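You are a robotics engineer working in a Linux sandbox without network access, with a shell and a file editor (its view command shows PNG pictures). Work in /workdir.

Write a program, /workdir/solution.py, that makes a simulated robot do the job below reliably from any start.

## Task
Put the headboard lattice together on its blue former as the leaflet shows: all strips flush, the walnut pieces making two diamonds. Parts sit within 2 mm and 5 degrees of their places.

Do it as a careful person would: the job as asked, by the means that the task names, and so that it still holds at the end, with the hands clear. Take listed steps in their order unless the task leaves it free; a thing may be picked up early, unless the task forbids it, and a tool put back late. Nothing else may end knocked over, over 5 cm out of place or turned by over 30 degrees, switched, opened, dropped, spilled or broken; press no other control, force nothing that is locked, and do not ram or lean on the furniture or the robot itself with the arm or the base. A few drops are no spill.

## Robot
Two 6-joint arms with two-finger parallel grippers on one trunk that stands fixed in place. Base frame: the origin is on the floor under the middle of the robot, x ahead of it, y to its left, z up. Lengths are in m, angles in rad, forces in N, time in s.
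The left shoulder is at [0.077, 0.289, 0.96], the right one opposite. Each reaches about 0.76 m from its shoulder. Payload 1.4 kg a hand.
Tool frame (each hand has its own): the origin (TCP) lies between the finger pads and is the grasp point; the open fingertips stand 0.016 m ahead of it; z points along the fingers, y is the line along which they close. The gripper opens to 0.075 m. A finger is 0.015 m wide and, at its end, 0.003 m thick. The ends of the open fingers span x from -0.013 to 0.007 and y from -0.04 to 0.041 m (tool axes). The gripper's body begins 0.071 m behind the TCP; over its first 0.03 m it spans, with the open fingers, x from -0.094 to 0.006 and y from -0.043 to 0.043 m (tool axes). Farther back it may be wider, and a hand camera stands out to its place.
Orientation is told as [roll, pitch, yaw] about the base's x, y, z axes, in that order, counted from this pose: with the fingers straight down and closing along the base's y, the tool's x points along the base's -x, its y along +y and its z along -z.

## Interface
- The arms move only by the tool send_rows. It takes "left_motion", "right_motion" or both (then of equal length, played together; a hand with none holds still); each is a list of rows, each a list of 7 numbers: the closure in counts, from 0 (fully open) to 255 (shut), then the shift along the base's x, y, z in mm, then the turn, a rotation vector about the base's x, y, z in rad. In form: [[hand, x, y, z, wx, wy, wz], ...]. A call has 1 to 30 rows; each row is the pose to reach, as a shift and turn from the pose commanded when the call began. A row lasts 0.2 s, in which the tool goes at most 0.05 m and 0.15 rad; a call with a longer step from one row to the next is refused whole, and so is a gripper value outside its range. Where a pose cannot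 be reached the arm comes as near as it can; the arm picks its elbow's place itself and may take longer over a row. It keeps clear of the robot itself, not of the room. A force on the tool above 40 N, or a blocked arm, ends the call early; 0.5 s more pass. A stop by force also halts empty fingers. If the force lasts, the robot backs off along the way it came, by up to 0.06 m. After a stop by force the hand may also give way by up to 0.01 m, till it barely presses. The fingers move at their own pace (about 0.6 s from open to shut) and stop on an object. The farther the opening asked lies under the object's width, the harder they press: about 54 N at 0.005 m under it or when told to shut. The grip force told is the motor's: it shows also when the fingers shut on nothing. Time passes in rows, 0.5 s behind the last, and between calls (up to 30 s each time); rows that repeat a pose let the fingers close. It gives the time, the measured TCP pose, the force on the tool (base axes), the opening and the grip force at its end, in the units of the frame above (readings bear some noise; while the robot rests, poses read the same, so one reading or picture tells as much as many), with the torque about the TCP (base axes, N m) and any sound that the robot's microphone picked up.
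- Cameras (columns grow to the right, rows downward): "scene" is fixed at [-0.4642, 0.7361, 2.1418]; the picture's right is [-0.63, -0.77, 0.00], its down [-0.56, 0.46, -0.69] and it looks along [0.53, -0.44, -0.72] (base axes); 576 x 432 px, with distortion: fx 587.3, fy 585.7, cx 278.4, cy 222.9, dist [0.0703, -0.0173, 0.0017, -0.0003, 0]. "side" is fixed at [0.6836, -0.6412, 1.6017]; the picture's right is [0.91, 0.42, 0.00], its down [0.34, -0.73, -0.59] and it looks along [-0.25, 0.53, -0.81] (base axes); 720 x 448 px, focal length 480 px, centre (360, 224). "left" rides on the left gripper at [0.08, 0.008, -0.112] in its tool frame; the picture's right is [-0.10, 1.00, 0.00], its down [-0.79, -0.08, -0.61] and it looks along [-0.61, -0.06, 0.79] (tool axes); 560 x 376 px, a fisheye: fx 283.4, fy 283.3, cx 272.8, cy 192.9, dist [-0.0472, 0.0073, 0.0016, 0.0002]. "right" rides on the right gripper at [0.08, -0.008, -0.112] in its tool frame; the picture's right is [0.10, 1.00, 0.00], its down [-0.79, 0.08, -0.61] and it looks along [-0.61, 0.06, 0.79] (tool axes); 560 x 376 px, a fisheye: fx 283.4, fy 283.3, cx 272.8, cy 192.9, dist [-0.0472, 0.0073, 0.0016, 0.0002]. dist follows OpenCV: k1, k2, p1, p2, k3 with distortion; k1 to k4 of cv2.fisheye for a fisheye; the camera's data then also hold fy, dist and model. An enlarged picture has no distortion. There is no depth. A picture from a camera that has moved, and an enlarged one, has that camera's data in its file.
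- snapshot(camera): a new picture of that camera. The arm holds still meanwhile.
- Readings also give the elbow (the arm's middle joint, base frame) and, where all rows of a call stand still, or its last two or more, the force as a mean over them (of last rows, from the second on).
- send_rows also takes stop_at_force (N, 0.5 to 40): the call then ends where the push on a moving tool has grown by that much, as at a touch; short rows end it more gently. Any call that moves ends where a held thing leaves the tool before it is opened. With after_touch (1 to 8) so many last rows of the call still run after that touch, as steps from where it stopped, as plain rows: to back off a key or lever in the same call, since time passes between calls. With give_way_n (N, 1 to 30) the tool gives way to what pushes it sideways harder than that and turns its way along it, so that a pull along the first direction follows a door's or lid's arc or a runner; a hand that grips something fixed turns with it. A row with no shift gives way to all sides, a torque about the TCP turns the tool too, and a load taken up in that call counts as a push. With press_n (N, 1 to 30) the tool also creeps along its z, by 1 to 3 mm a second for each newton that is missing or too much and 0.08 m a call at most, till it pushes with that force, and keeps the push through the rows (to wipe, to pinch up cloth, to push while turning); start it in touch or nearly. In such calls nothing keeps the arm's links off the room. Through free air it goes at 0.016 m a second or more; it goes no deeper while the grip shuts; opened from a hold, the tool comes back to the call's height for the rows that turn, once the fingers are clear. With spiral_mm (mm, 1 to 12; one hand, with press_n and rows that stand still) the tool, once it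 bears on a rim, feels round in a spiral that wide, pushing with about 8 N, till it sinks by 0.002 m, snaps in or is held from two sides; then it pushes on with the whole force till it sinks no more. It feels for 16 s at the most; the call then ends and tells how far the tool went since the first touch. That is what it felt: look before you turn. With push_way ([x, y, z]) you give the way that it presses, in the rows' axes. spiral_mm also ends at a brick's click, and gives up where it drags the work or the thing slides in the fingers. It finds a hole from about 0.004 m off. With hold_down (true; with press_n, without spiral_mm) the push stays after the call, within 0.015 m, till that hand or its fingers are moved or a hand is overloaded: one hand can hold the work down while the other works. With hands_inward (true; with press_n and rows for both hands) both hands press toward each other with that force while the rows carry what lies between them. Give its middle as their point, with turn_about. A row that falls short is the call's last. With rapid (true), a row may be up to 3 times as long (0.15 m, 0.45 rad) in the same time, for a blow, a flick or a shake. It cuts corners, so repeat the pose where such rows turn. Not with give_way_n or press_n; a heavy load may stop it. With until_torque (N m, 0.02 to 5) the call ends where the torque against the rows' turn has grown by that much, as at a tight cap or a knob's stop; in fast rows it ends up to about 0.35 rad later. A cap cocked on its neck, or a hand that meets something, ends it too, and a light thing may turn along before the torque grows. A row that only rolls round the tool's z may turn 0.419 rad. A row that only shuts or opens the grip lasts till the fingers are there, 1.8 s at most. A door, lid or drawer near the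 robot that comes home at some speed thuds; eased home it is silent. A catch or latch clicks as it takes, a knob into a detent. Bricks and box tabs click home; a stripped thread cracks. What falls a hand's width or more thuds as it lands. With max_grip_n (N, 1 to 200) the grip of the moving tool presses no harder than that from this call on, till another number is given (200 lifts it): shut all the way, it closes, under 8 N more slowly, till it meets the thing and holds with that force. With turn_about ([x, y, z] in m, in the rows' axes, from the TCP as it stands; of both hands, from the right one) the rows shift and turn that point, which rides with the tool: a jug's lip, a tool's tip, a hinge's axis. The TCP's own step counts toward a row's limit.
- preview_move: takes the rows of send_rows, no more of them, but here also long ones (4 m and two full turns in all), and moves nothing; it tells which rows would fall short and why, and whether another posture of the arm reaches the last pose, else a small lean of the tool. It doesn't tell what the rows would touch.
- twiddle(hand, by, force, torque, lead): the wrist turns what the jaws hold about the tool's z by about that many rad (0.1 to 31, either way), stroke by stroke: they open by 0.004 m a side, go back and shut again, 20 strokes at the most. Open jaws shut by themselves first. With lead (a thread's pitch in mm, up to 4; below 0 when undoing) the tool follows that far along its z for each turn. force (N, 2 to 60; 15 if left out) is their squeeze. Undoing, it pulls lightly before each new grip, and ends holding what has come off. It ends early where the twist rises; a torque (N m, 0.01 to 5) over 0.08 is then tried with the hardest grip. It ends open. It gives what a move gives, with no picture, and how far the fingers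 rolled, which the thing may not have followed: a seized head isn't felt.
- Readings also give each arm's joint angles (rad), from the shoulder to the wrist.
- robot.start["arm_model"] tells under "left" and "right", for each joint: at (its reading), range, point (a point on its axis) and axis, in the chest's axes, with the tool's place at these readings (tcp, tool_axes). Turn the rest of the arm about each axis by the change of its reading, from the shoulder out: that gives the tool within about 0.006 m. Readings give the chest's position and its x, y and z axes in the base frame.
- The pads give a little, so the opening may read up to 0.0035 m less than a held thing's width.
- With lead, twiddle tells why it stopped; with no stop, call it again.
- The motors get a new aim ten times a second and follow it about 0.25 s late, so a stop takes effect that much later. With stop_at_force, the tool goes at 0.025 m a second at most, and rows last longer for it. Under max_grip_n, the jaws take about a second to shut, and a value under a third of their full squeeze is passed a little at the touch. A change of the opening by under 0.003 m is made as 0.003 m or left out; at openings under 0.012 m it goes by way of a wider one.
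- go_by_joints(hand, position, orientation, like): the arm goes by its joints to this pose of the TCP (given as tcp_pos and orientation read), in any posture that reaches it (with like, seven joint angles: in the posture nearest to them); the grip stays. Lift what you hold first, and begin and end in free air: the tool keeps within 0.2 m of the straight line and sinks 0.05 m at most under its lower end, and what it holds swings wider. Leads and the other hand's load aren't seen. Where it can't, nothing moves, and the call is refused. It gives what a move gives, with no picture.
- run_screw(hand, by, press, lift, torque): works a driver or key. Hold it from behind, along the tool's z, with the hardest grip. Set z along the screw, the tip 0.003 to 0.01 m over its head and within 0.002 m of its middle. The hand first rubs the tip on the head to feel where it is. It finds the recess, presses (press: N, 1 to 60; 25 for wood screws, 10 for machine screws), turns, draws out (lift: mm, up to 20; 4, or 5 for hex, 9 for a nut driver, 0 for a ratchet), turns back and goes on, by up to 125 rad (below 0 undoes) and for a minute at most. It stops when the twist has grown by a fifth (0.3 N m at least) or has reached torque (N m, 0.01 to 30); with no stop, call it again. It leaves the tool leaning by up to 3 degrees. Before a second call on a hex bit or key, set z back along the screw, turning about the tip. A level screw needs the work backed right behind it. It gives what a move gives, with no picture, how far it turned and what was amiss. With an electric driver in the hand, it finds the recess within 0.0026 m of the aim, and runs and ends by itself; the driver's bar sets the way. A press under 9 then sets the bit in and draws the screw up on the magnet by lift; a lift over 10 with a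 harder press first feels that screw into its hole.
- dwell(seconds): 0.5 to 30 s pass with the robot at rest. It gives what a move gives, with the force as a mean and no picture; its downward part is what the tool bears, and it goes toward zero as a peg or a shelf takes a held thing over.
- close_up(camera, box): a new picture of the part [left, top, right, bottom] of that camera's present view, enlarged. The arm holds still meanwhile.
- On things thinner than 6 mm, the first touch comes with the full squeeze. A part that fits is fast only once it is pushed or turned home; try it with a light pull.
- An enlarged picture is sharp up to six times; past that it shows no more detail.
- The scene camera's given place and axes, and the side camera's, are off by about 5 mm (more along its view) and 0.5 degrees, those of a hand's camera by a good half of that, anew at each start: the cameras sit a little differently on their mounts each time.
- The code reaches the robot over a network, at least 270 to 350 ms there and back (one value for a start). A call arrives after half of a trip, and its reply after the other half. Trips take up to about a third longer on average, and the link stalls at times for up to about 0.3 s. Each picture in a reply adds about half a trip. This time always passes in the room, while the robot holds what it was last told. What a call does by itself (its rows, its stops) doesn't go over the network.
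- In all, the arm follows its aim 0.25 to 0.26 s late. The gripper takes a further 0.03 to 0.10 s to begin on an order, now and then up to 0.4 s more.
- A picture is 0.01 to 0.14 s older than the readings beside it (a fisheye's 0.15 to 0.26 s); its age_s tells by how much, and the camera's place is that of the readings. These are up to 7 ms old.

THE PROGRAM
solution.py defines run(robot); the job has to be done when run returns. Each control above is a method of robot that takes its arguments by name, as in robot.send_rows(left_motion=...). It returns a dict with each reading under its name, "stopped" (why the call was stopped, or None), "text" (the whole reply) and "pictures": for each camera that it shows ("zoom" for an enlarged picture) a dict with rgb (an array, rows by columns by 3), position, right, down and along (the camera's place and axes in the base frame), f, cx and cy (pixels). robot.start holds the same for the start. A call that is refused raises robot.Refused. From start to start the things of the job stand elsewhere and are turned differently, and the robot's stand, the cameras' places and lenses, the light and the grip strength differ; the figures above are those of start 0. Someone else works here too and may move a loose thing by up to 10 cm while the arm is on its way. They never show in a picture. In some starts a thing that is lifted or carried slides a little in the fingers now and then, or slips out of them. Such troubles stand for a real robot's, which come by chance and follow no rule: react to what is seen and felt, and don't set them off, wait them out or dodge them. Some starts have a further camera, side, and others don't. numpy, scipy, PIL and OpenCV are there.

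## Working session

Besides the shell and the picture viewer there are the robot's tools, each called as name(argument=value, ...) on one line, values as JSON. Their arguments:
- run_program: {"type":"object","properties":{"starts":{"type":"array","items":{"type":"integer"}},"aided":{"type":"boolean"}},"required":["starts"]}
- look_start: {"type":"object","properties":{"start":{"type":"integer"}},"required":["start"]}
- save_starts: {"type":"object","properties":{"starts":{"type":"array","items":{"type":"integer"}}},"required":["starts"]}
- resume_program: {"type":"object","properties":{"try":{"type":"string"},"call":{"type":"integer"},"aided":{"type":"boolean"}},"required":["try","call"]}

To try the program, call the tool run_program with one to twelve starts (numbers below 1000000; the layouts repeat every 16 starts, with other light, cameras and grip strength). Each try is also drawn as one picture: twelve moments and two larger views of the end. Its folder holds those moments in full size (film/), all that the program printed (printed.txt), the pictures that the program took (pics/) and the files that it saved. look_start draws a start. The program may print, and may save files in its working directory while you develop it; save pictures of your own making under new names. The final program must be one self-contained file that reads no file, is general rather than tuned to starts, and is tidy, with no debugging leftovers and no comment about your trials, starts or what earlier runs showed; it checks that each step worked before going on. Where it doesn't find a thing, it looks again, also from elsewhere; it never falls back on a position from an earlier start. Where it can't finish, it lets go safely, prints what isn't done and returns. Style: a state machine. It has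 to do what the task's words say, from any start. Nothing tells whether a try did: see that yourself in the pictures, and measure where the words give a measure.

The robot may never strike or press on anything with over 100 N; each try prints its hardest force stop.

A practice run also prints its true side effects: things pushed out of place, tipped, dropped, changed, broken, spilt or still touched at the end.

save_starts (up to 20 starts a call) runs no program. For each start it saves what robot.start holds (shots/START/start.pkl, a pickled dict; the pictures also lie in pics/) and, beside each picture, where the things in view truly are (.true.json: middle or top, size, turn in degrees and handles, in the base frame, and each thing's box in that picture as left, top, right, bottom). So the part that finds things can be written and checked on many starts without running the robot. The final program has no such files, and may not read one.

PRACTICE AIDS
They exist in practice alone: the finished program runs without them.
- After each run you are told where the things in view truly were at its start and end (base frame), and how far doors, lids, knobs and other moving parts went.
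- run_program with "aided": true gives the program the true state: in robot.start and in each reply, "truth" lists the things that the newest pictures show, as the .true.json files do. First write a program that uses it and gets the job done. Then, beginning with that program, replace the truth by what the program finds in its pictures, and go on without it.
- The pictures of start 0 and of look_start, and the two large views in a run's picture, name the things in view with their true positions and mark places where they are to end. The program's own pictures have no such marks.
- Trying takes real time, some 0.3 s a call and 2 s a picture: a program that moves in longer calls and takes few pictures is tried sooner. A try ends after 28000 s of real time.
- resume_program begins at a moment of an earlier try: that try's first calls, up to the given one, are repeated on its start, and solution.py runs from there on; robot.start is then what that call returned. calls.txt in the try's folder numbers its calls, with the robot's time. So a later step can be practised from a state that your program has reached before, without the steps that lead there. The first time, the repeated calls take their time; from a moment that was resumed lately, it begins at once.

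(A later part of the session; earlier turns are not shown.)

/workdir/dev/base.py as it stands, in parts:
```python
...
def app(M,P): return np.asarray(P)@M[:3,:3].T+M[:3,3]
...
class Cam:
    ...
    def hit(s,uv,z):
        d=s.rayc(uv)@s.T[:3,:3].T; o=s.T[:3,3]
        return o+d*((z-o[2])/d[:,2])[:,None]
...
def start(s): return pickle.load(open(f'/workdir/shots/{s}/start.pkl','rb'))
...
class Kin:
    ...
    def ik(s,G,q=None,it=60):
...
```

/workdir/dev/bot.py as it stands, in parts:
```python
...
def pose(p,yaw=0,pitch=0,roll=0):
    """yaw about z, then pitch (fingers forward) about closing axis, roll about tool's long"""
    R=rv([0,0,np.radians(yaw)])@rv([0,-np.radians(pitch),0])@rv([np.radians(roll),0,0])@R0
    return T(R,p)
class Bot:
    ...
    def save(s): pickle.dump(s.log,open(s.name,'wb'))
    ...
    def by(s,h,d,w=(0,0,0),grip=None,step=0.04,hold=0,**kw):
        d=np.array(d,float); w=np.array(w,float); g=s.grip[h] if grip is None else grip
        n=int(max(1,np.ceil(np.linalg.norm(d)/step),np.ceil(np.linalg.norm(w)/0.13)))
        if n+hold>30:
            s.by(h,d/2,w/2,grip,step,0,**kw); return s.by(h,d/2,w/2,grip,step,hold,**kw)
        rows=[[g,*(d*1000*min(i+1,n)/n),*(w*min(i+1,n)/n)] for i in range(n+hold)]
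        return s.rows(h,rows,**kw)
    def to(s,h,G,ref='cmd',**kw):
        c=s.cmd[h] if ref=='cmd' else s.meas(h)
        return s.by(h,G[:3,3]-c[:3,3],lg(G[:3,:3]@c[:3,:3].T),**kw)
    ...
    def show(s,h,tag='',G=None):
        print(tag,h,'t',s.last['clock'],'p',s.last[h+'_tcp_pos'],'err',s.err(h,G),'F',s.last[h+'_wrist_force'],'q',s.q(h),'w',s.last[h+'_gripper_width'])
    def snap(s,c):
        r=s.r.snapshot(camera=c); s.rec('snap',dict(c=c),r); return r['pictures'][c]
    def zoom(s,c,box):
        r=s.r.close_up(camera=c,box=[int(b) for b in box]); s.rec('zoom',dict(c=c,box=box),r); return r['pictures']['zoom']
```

View /workdir/v/a.png

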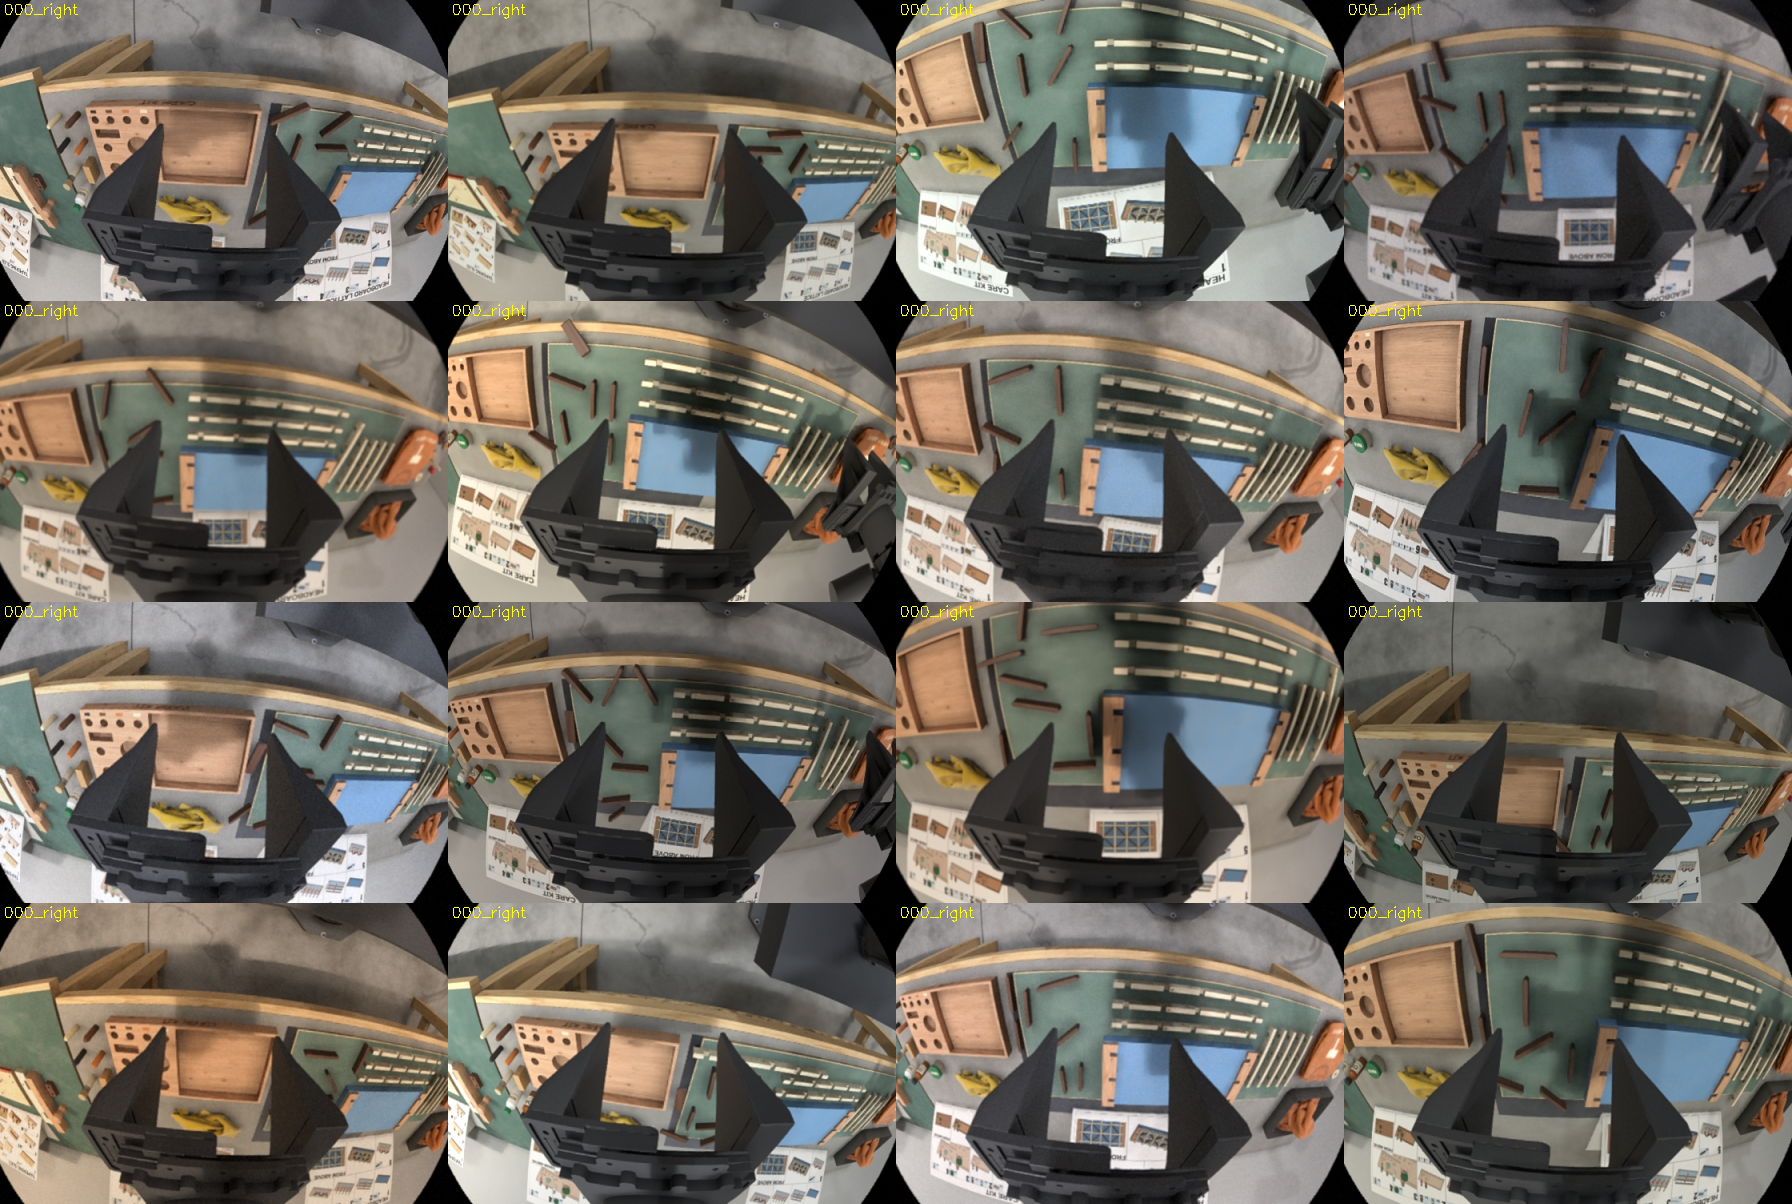

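View /workdir/v/b.png

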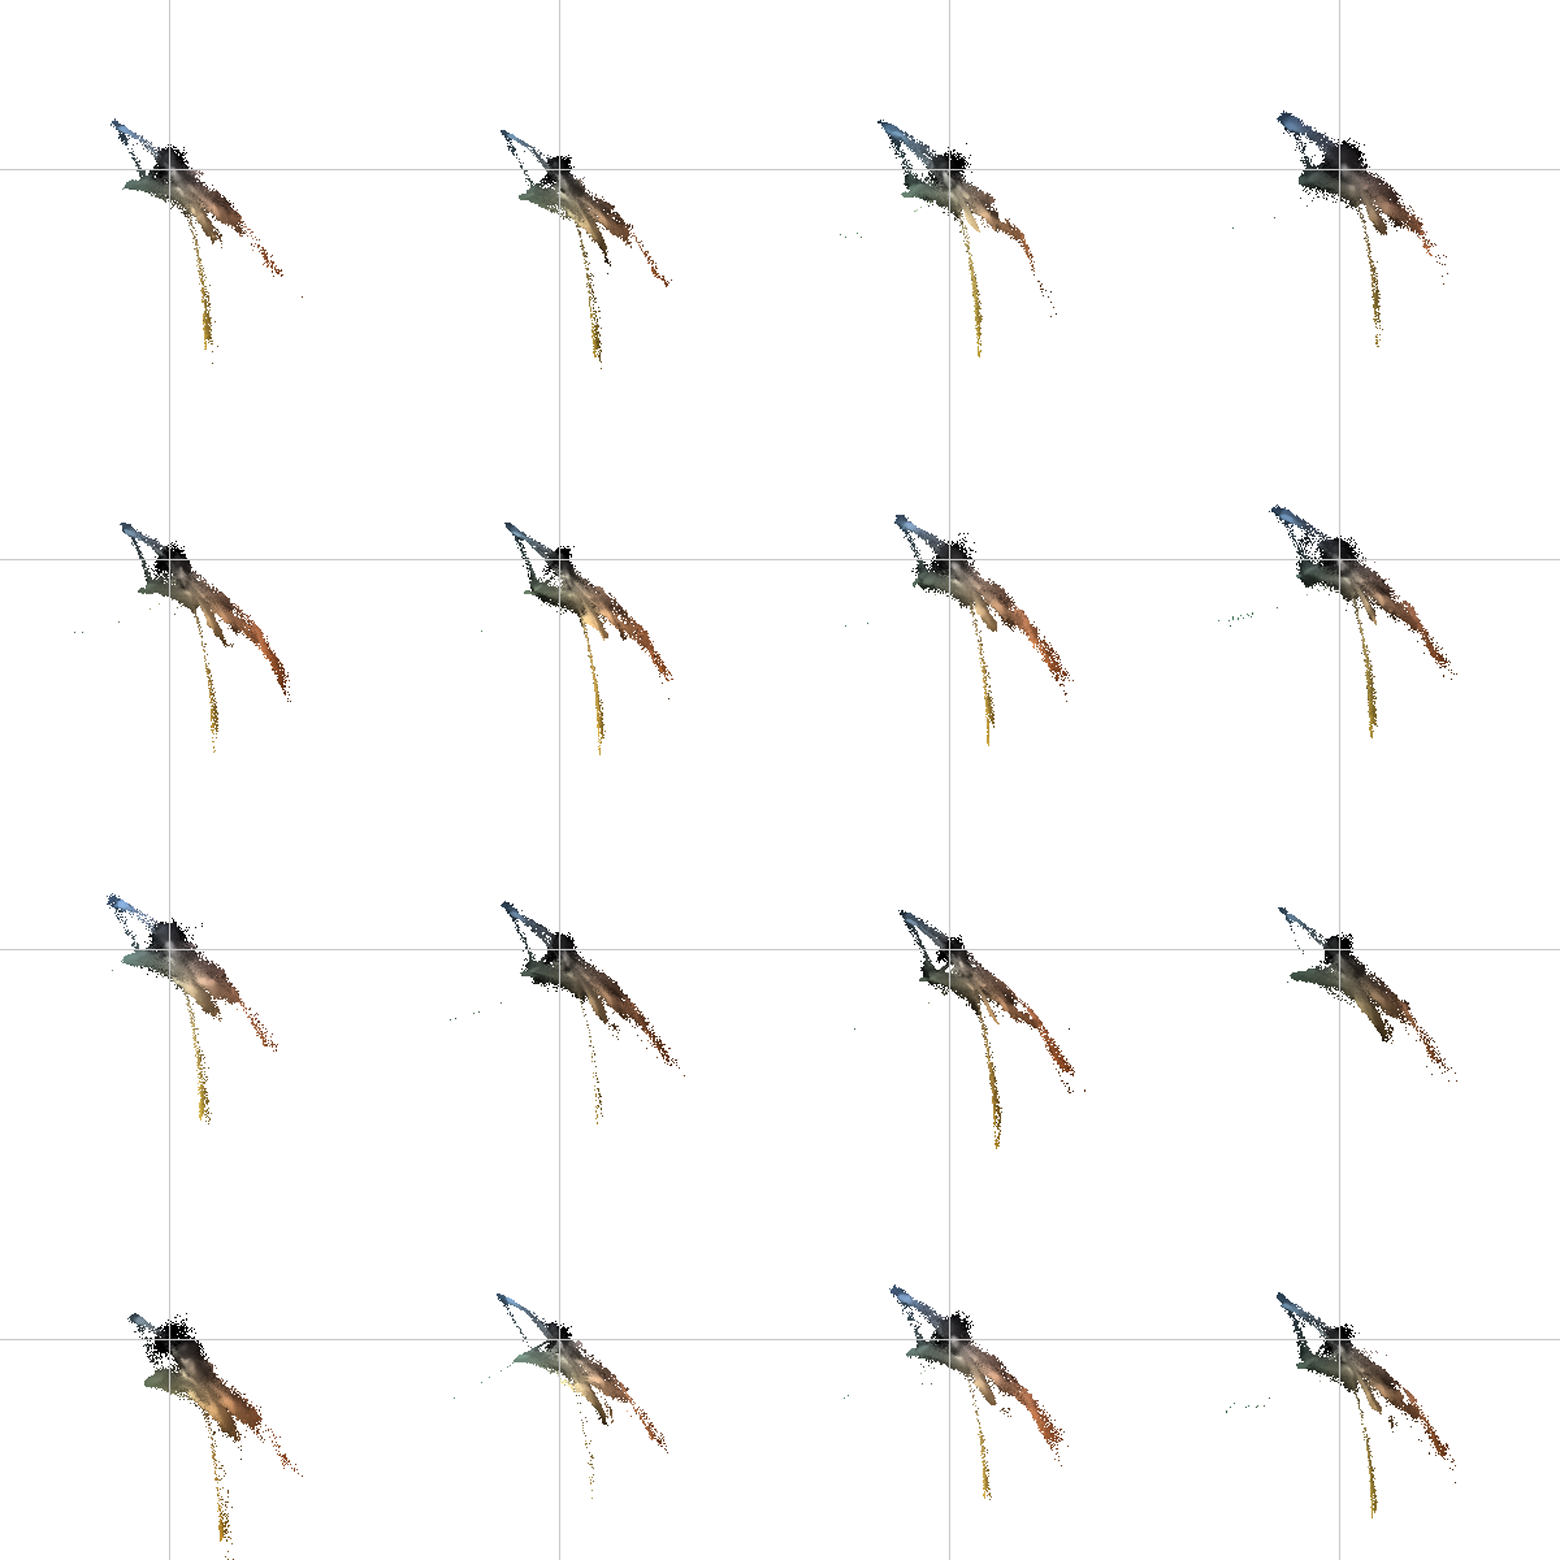

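```bash
cd /workdir; cat > solution.py <<'E'
import sys,os; sys.path.insert(0,'/workdir/dev')
from bot import *
def run(robot):
    t0=time.time()
    b=Bot(robot)
    L=[t for t in robot.start['truth'] if t['name'].startswith('long')]
    t=max(L,key=lambda t:t['centre'][0]); xc,yc=t['centre'][0]+0.138,t['centre'][1]
    rng=np.random.default_rng(1)
    park={'left':pose([0.22,0.45,1.0]),'right':pose([0.22,-0.45,1.0])}
    for h in park: b.to(h,park[h])
    for h,sg in (('right',-1),('left',1)):
        n=0; k=b.kin[h]
        while n<22:
            p=[xc+rng.uniform(-0.12,0.05),yc+rng.uniform(-0.16,0.16),rng.uniform(0.83,0.96)]
            yaw=rng.uniform(-120,120); G=pose(p,yaw,rng.uniform(-25,25),rng.uniform(-12,12))
            q,e=k.ik(G,b.q(h))
            if e>1e-4 or np.any(q<k.rng[:,0]+0.1) or np.any(q>k.rng[:,1]-0.1) or q[2]<0.45: continue
            look=app(G,[0.08,0,-0.112]); d=G[:3,:3]@np.array([-0.4,0,0.92]); hit=look+d*(0.76-look[2])/d[2]
            if abs(hit[0]-xc)>0.08 or abs(hit[1]-yc)>0.17: continue
            n+=1
            b.to(h,G,hold=2); b.show(h); b.snap(h); b.zoom(h,[130,0,430,300])
            if n%6==0:
                for d in ([.004,0,0],[-.008,0,0],[.004,.004,0],[0,-.008,0]):
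                    b.by(h,d,hold=1); b.snap(h)
        b.to(h,pose([xc-0.05,yc+sg*0.08,0.84],-sg*75,0),hold=2)
        for g in (0,80,150,200,228,255):
            b.by(h,[0,0,0],grip=g); b.by(h,[0,0,0]); b.show(h,'grip %d'%g); b.snap(h); b.zoom(h,[170,110,370,310])
        b.by(h,[0,0,0.08],grip=0); b.to(h,park[h])
    b.save(); print('real',t0,time.time())
E
```

```text
(no output)
```

run_program(starts=[10,2,7], aided=true)

```text
start 10: the program ran to its end; ended at 269 s after 236 calls; force stops 0; side effects: none; picture: runs/005_start10/film.png
truly, at the start (base frame, m): long lattice strip middle [0.25, -0.05, 0.749], turned -90.0 degrees; long lattice strip middle [0.291, -0.05, 0.749], turned -90.0 degrees; long lattice strip middle [0.332, -0.05, 0.749], turned -90.0 degrees; short lattice strip middle [0.4, 0.166, 0.749], turned -90.0 degrees; short lattice strip middle [0.4, 0.206, 0.749], turned -90.0 degrees; short lattice strip middle [0.4, 0.246, 0.749], turned -90.0 degrees; short lattice strip middle [0.332, 0.289, 0.749], turned 97.0 degrees; short lattice strip middle [0.4, 0.326, 0.749], turned -90.0 degrees; walnut diagonal middle [0.302, -0.392, 0.749], turned 97.0 degrees; walnut diagonal middle [0.48, -0.424, 0.74], turned -7.0 degrees; walnut diagonal middle [0.238, -0.348, 0.749], turned 173.0 degrees; walnut diagonal middle [0.345, -0.358, 0.749], turned 72.0 degrees; walnut diagonal middle [0.268, -0.279, 0.749], turned -86.0 degrees; walnut diagonal middle [0.51, -0.285, 0.749], turned -86.0 degrees; walnut diagonal middle [0.387, -0.339, 0.749], turned -102.0 degrees; walnut diagonal middle [0.444, -0.252, 0.749], turned -177.0 degrees
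truly, at the end (base frame, m): long lattice strip middle [0.25, -0.05, 0.749], turned -90.0 degrees; long lattice strip middle [0.291, -0.05, 0.749], turned -90.0 degrees; long lattice strip middle [0.332, -0.05, 0.749], turned -90.0 degrees; short lattice strip middle [0.4, 0.166, 0.749], turned -90.0 degrees; short lattice strip middle [0.4, 0.206, 0.749], turned -90.0 degrees; short lattice strip middle [0.4, 0.246, 0.749], turned -90.0 degrees; short lattice strip middle [0.332, 0.289, 0.749], turned 97.0 degrees; short lattice strip middle [0.4, 0.326, 0.749], turned -90.0 degrees; walnut diagonal middle [0.302, -0.392, 0.749], turned 97.0 degrees; walnut diagonal middle [0.48, -0.424, 0.74], turned -7.0 degrees; walnut diagonal middle [0.238, -0.348, 0.749], turned 173.0 degrees; walnut diagonal middle [0.345, -0.358, 0.749], turned 72.0 degrees; walnut diagonal middle [0.268, -0.279, 0.749], turned -86.0 degrees; walnut diagonal middle [0.51, -0.285, 0.749], turned -86.0 degrees; walnut diagonal middle [0.387, -0.339, 0.749], turned -102.0 degrees; walnut diagonal middle [0.444, -0.252, 0.749], turned -177.0 degrees
.737 1.382 1.18  0.002] w 0.0749
 left t 209.3 p [0.367, -0.0289, 0.8922] err [ -27.93 -128.01   10.61  -14.67   20.61   34.44] F [-1.9, 0.5, 0.2] q [0.688 1.087 0.579 1.534 1.223 0.058] w 0.0749
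 left t 211.8 p [0.3848, -0.0656, 0.8778] err [-57.7  -66.35  32.85   4.11  37.4   36.09] F [1.3, -1.0, -0.1] q [ 0.702  1.243  0.33   1.511  1.122 -0.068] w 0.0749
 left t 216.4 p [0.3547, 0.0035, 0.8998] err [-61.12 -68.41  26.38 -16.65  17.75  46.36] F [1.1, 0.2, -1.0] q [0.522 0.536 1.604 0.883 1.121 1.229] w 0.0749
 left t 219.9 p [0.3668, -0.0843, 0.8726] err [-60.47 -66.63  29.82 -16.81  34.38  36.39] F [-0.6, 1.9, -1.2] q [0.717 0.789 1.241 0.815 1.183 0.649] w 0.0749
 left t 222.7 p [0.3726, 0.0171, 0.8882] err [-58.7  -67.58  25.25 -12.91  36.02  35.71] F [0.7, 1.0, -0.1] q [0.56  0.593 1.471 0.874 1.178 0.246] w 0.0749
 left t 232.6 p [0.3949, -0.1353, 0.8692] err [-60.4  -67.39  31.05 -21.21  29.99  37.33] F [-2.1, 1.0, 0.3] q [0.731 0.956 1.004 0.813 1.161 1.023] w 0.0749
 left t 235.9 p [0.3462, -0.0832, 0.8889] err [-58.68 -67.39  26.12 -32.82   8.11  39.92] F [0.9, -0.9, -0.5] q [0.812 0.408 1.864 0.367 1.487 1.843] w 0.0749
 left t 239.9 p [0.3566, 0.0111, 0.8621] err [-60.74 -67.27  30.1   -6.98  33.36  39.67] F [-1.0, 0.4, 0.2] q [0.518 0.763 1.386 0.995 1.018 0.463] w 0.0749
 left t 242.7 p [0.3526, -0.0033, 0.9041] err [-58.81 -65.    29.29   0.73  38.66  35.25] F [-0.7, 0.7, -0.7] q [0.553 0.82  1.129 1.248 0.941 0.19 ] w 0.0749
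grip 0 left t 247.2 p [0.3566, -0.0214, 0.8854] err [-63.4  -51.4   45.4   -5.33  27.76  50.25] F [0.1, -0.1, 1.1] q [0.641 1.084 0.677 1.531 1.115 0.19 ] w 0.0749
grip 80 left t 250.4 p [0.3565, -0.0214, 0.8853] err [-63.5  -51.4   45.3   -5.12  27.86  50.34] F [-1.2, 1.2, -0.6] q [0.641 1.089 0.668 1.536 1.117 0.192] w 0.0511
grip 150 left t 253.7 p [0.3554, -0.0202, 0.8819] err [-64.6  -50.2   41.9   -4.83  27.95  50.44] F [1.0, -1.5, -0.2] q [0.641 1.084 0.693 1.522 1.115 0.192] w 0.0311
grip 200 left t 256.8 p [0.3551, -0.0203, 0.8823] err [-64.9  -50.3   42.3   -4.85  28.04  50.22] F [1.1, -0.2, 0.0] q [0.641 1.086 0.689 1.527 1.117 0.188] w 0.0161
grip 228 left t 260.2 p [0.3557, -0.0205, 0.8831] err [-64.3  -50.5   43.1   -4.85  28.04  50.22] F [0.9, -0.4, 0.3] q [0.641 1.093 0.672 1.536 1.117 0.188] w 0.008
grip 255 left t 263.3 p [0.3558, -0.0204, 0.8831] err [-64.2  -50.4   43.1   -4.85  28.04  50.22] F [0.3, 0.0, -0.1] q [0.641 1.093 0.672 1.538 1.117 0.188] w 0.0
real 1798396195.643644 1798396356.6179001

start 2: the program ran to its end; ended at 274 s after 236 calls; force stops 0; side effects: none; picture: runs/005_start2/film.png
truly, at the start (base frame, m): long lattice strip middle [0.242, -0.059, 0.749], turned 84.0 degrees; long lattice strip middle [0.291, -0.1, 0.749], turned -90.0 degrees; long lattice strip middle [0.332, -0.1, 0.749], turned -90.0 degrees; short lattice strip middle [0.4, 0.116, 0.749], turned -90.0 degrees; short lattice strip middle [0.4, 0.156, 0.749], turned -90.0 degrees; short lattice strip middle [0.4, 0.196, 0.749], turned -90.0 degrees; short lattice strip middle [0.4, 0.236, 0.749], turned -90.0 degrees; short lattice strip middle [0.4, 0.276, 0.749], turned -90.0 degrees; walnut diagonal middle [0.328,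 -0.326, 0.749], turned -34.0 degrees; walnut diagonal middle [0.241, -0.398, 0.749], turned -141.0 degrees; walnut diagonal middle [0.34, -0.396, 0.749], turned 0.0 degrees; walnut diagonal middle [0.264, -0.481, 0.734], turned 176.0 degrees; walnut diagonal middle [0.547, -0.458, 0.749], turned 127.0 degrees; walnut diagonal middle [0.472, -0.452, 0.749], turned -44.0 degrees; walnut diagonal middle [0.528, -0.318, 0.749], turned 176.0 degrees; walnut diagonal middle [0.233, -0.31, 0.749], turned 161.0 degrees
truly, at the end (base frame, m): long lattice strip middle [0.242, -0.059, 0.749], turned 84.0 degrees; long lattice strip middle [0.291, -0.1, 0.749], turned -90.0 degrees; long lattice strip middle [0.332, -0.1, 0.749], turned -90.0 degrees; short lattice strip middle [0.4, 0.116, 0.749], turned -90.0 degrees; short lattice strip middle [0.4, 0.156, 0.749], turned -90.0 degrees; short lattice strip middle [0.4, 0.196, 0.749], turned -90.0 degrees; short lattice strip middle [0.4, 0.236, 0.749], turned -90.0 degrees; short lattice strip middle [0.4, 0.276, 0.749], turned -90.0 degrees; walnut diagonal middle [0.328, -0.326, 0.749], turned -34.0 degrees; walnut diagonal middle [0.241, -0.398, 0.749], turned -141.0 degrees; walnut diagonal middle [0.34, -0.396, 0.749], turned 0.0 degrees; walnut diagonal middle [0.264, -0.481, 0.734], turned 176.0 degrees; walnut diagonal middle [0.547, -0.458, 0.749], turned 127.0 degrees; walnut diagonal middle [0.472, -0.452, 0.749], turned -44.0 degrees; walnut diagonal middle [0.528, -0.318, 0.749], turned 176.0 degrees; walnut diagonal middle [0.233, -0.31, 0.749], turned 161.0 degrees
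16] F [0.0, 0.3, 0.8] q [ 0.735  0.801  1.23   0.723  1.368 -0.761] w 0.0749
 left t 207.4 p [0.4168, 0.0209, 0.8747] err [ 0.98 -1.01  1.28 -0.18 -0.54 -0.42] F [1.0, 0.1, -0.3] q [0.597 0.942 0.873 1.3   1.499 0.436] w 0.0749
 left t 211.1 p [0.425, -0.0676, 0.8386] err [-2.27  0.07 -4.18  0.21  0.62  0.03] F [0.4, -1.6, -0.3] q [ 0.805  0.862  1.166  0.723  1.595 -0.086] w 0.0749
 left t 214.0 p [0.4312, 0.0341, 0.86] err [-0.1  -0.58 -2.95  0.39  0.09  0.38] F [0.9, -2.0, -0.3] q [ 0.649  0.531  1.66   0.503  1.534 -0.442] w 0.0749
 left t 218.4 p [0.406, -0.0652, 0.8653] err [ 1.12  0.61  2.52 -0.41 -0.37  0.03] F [3.9, -3.0, -0.1] q [0.791 0.885 0.998 1.049 1.724 1.004] w 0.0749
 left t 222.5 p [0.4175, 0.0271, 0.8301] err [ 0.16 -1.27 -1.9   0.46 -0.17  0.35] F [-0.2, -0.5, -0.5] q [ 0.607  0.787  1.319  0.853  1.395 -0.213] w 0.0749
 left t 232.4 p [0.4116, 0.0134, 0.8709] err [ 0.19  1.7  -3.91  0.47  0.07  0.27] F [0.1, -0.2, -1.6] q [ 0.616  0.703  1.302  0.911  1.269 -0.452] w 0.0749
 left t 235.6 p [0.408, -0.1053, 0.8583] err [ 0.82 -0.55  2.27 -0.5  -0.15 -0.12] F [-1.5, 1.9, 0.7] q [ 0.915  0.983  0.867  0.935  1.723 -0.073] w 0.0749
 left t 241.1 p [0.4048, -0.1129, 0.8764] err [ 0.29 -0.77  0.65  0.07 -0.42 -0.16] F [-0.8, 0.9, -0.2] q [0.894 1.028 0.696 1.309 1.876 1.897] w 0.0749
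 left t 245.0 p [0.432, 0.0475, 0.848] err [-0.59  0.09 -0.72  0.24 -0.07 -0.02] F [1.0, -0.5, 0.3] q [0.586 0.888 1.061 1.169 1.731 0.796] w 0.0749
grip 0 left t 251.7 p [0.4221, -0.0212, 0.8409] err [ 2.1  -1.2   0.9  -0.22 -0.71  0.23] F [-1.8, 1.5, 0.1] q [ 0.773  1.229  0.45   1.45   1.576 -0.532] w 0.0749
grip 80 left t 255.0 p [0.4199, -0.0197, 0.8364] err [-0.1   0.3  -3.6   0.34 -0.15  0.23] F [0.9, -1.9, 0.1] q [ 0.775  1.23   0.468  1.445  1.576 -0.531] w 0.0512
grip 150 left t 258.5 p [0.4215, -0.0216, 0.8408] err [ 1.5  -1.6   0.8  -0.14 -0.57  0.29] F [0.8, 0.1, 0.2] q [ 0.773  1.23   0.449  1.454  1.574 -0.531] w 0.031
grip 200 left t 261.5 p [0.4212, -0.0215, 0.841] err [ 1.2  -1.5   1.   -0.17 -0.46  0.17] F [-1.5, 1.3, -0.4] q [ 0.775  1.23   0.447  1.456  1.574 -0.531] w 0.0158
grip 228 left t 264.8 p [0.4211, -0.0214, 0.8418] err [ 1.1  -1.4   1.8  -0.17 -0.46  0.17] F [-1.7, 1.6, -0.3] q [ 0.775  1.23   0.445  1.457  1.574 -0.531] w 0.0079
grip 255 left t 267.8 p [0.4202, -0.0203, 0.8387] err [ 0.2  -0.3  -1.3   0.17 -0.19  0.17] F [0.2, 1.4, -0.5] q [ 0.775  1.23   0.457  1.454  1.574 -0.531] w 0.0
real 1798396195.94509 1798396359.7083886

start 7: the program ran to its end; ended at 281 s after 236 calls; force stops 0; side effects: none; picture: runs/005_start7/film.png
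truly, at the start (base frame, m): long lattice strip middle [0.3, 0.0, 0.749], turned -90.0 degrees; long lattice strip middle [0.341, 0.0, 0.749], turned -90.0 degrees; long lattice strip middle [0.382, 0.0, 0.749], turned -90.0 degrees; short lattice strip middle [0.45, 0.216, 0.749], turned -90.0 degrees; short lattice strip middle [0.45, 0.256, 0.749], turned -90.0 degrees; short lattice strip middle [0.45, 0.296, 0.749], turned -90.0 degrees; short lattice strip middle [0.477, 0.333, 0.749], turned -92.0 degrees; short lattice strip middle [0.45, 0.376, 0.749], turned -90.0 degrees; walnut diagonal middle [0.444, -0.238, 0.749], turned -37.0 degrees; walnut diagonal middle [0.307, -0.254, 0.749], turned -173.0 degrees; walnut diagonal middle [0.34, -0.206, 0.749], turned 171.0 degrees; walnut diagonal middle [0.427, -0.292, 0.749], turned 175.0 degrees; walnut diagonal middle [0.365, -0.368, 0.74], turned -180.0 degrees; walnut diagonal middle [0.532, -0.388, 0.74], turned 147.0 degrees; walnut diagonal middle [0.591, -0.247, 0.749], turned 98.0 degrees; walnut diagonal middle [0.603, -0.363, 0.748], turned 110.0 degrees
truly, at the end (base frame, m): long lattice strip middle [0.3, 0.0, 0.749], turned -90.0 degrees; long lattice strip middle [0.341, 0.0, 0.749], turned -90.0 degrees; long lattice strip middle [0.382, 0.0, 0.749], turned -90.0 degrees; short lattice strip middle [0.45, 0.216, 0.749], turned -90.0 degrees; short lattice strip middle [0.45, 0.256, 0.749], turned -90.0 degrees; short lattice strip middle [0.45, 0.296, 0.749], turned -90.0 degrees; short lattice strip middle [0.477, 0.333, 0.749], turned -92.0 degrees; short lattice strip middle [0.45, 0.376, 0.749], turned -90.0 degrees; walnut diagonal middle [0.444, -0.238, 0.749], turned -37.0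 degrees; walnut diagonal middle [0.307, -0.254, 0.749], turned -173.0 degrees; walnut diagonal middle [0.34, -0.206, 0.749], turned 171.0 degrees; walnut diagonal middle [0.427, -0.292, 0.749], turned 175.0 degrees; walnut diagonal middle [0.365, -0.368, 0.74], turned -180.0 degrees; walnut diagonal middle [0.532, -0.388, 0.74], turned 147.0 degrees; walnut diagonal middle [0.591, -0.247, 0.749], turned 98.0 degrees; walnut diagonal middle [0.603, -0.363, 0.748], turned 110.0 degrees
3  -0.09  0.15 -0.24  0.05 -0.38] F [-4.1, 3.3, -1.6] q [0.595 1.143 0.628 1.047 1.501 0.049] w 0.0749
 left t 213.4 p [0.4531, 0.0317, 0.8596] err [-1.78 -2.49 -3.18  0.03  0.45 -0.34] F [0.0, -0.5, -0.2] q [0.569 0.775 1.218 0.927 1.67  0.78 ] w 0.0749
 left t 217.6 p [0.4679, 0.1272, 0.8345] err [ 0.56 -1.17  2.5  -0.07 -0.36  0.01] F [-1.8, -0.6, -0.1] q [ 0.361  0.778  1.312  0.909  1.347 -0.466] w 0.0749
 left t 220.5 p [0.4619, 0.112, 0.8705] err [ 0.49  0.3  -4.31  0.14  0.44  0.21] F [0.2, 0.6, -0.7] q [ 0.367  0.723  1.269  1.012  1.215 -0.71 ] w 0.0749
 left t 223.8 p [0.4549, -0.0045, 0.8596] err [-2.28  0.25  3.57 -0.3   0.17 -0.3 ] F [-2.3, 1.0, -0.7] q [ 0.705  0.77   1.25   0.75   1.644 -0.271] w 0.0749
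 left t 227.5 p [0.4829, -0.0179, 0.8515] err [ 0.45 -1.36  2.36 -0.33 -0.35  0.06] F [0.8, -0.2, -0.2] q [ 0.698  0.979  0.892  1.033  1.508 -1.096] w 0.0749
 left t 241.5 p [0.4539, -0.0123, 0.8718] err [-0.61 -0.17 -3.95  0.26  0.37 -0.13] F [0.6, -0.2, 0.1] q [0.674 0.796 1.14  1.045 1.838 1.67 ] w 0.0749
 left t 245.5 p [0.483, 0.1457, 0.8499] err [ 0.41 -1.71  1.18 -0.2  -0.46  0.03] F [-2.4, 0.2, 0.1] q [0.353 0.867 1.091 1.115 1.717 0.56 ] w 0.0749
 left t 249.4 p [0.4126, 0.0339, 0.8864] err [ 1.19  2.12 -2.16  0.44  0.21  0.36] F [0.6, -0.2, 0.7] q [ 0.583  0.508  1.576  0.668  1.377 -0.08 ] w 0.0749
 left t 254.1 p [0.4929, 0.1156, 0.8427] err [ 2.16 -0.99  3.33 -0.09 -0.68 -0.24] F [1.5, -0.4, 0.1] q [0.225 1.141 0.707 1.389 1.26  0.885] w 0.0749
grip 0 left t 258.7 p [0.4994, 0.1073, 0.8291] err [ 29.4   27.3  -10.9   -4.84  17.18  95.43] F [-3.3, 0.8, -1.4] q [0.269 1.251 0.515 1.429 1.3   0.628] w 0.0749
grip 80 left t 262.0 p [0.516, 0.103, 0.8347] err [46.   23.   -5.3  -9.05 15.08 94.61] F [-3.6, 1.0, -2.0] q [0.269 1.271 0.443 1.408 1.3   0.625] w 0.0509
grip 150 left t 265.4 p [0.5091, 0.105, 0.8291] err [ 39.1   25.   -10.9   -6.94  15.93  94.81] F [1.2, -0.4, -2.5] q [0.269 1.274 0.463 1.421 1.302 0.623] w 0.031
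grip 200 left t 268.7 p [0.5029, 0.1066, 0.8321] err [32.9  26.6  -7.9  -5.74 16.59 95.02] F [1.6, -0.5, -0.8] q [0.269 1.253 0.494 1.431 1.302 0.623] w 0.0161
grip 228 left t 271.8 p [0.5028, 0.107, 0.832] err [32.8  27.   -8.   -5.74 16.59 95.02] F [-1.2, -0.4, 0.4] q [0.267 1.251 0.499 1.428 1.3   0.623] w 0.0079
grip 255 left t 275.2 p [0.5063, 0.106, 0.8354] err [36.3  26.   -4.6  -6.7  15.95 94.76] F [-1.8, 1.4, -0.6] q [0.269 1.248 0.489 1.424 1.304 0.623] w 0.0
real 1798396197.1994975 1798396363.0838747
```

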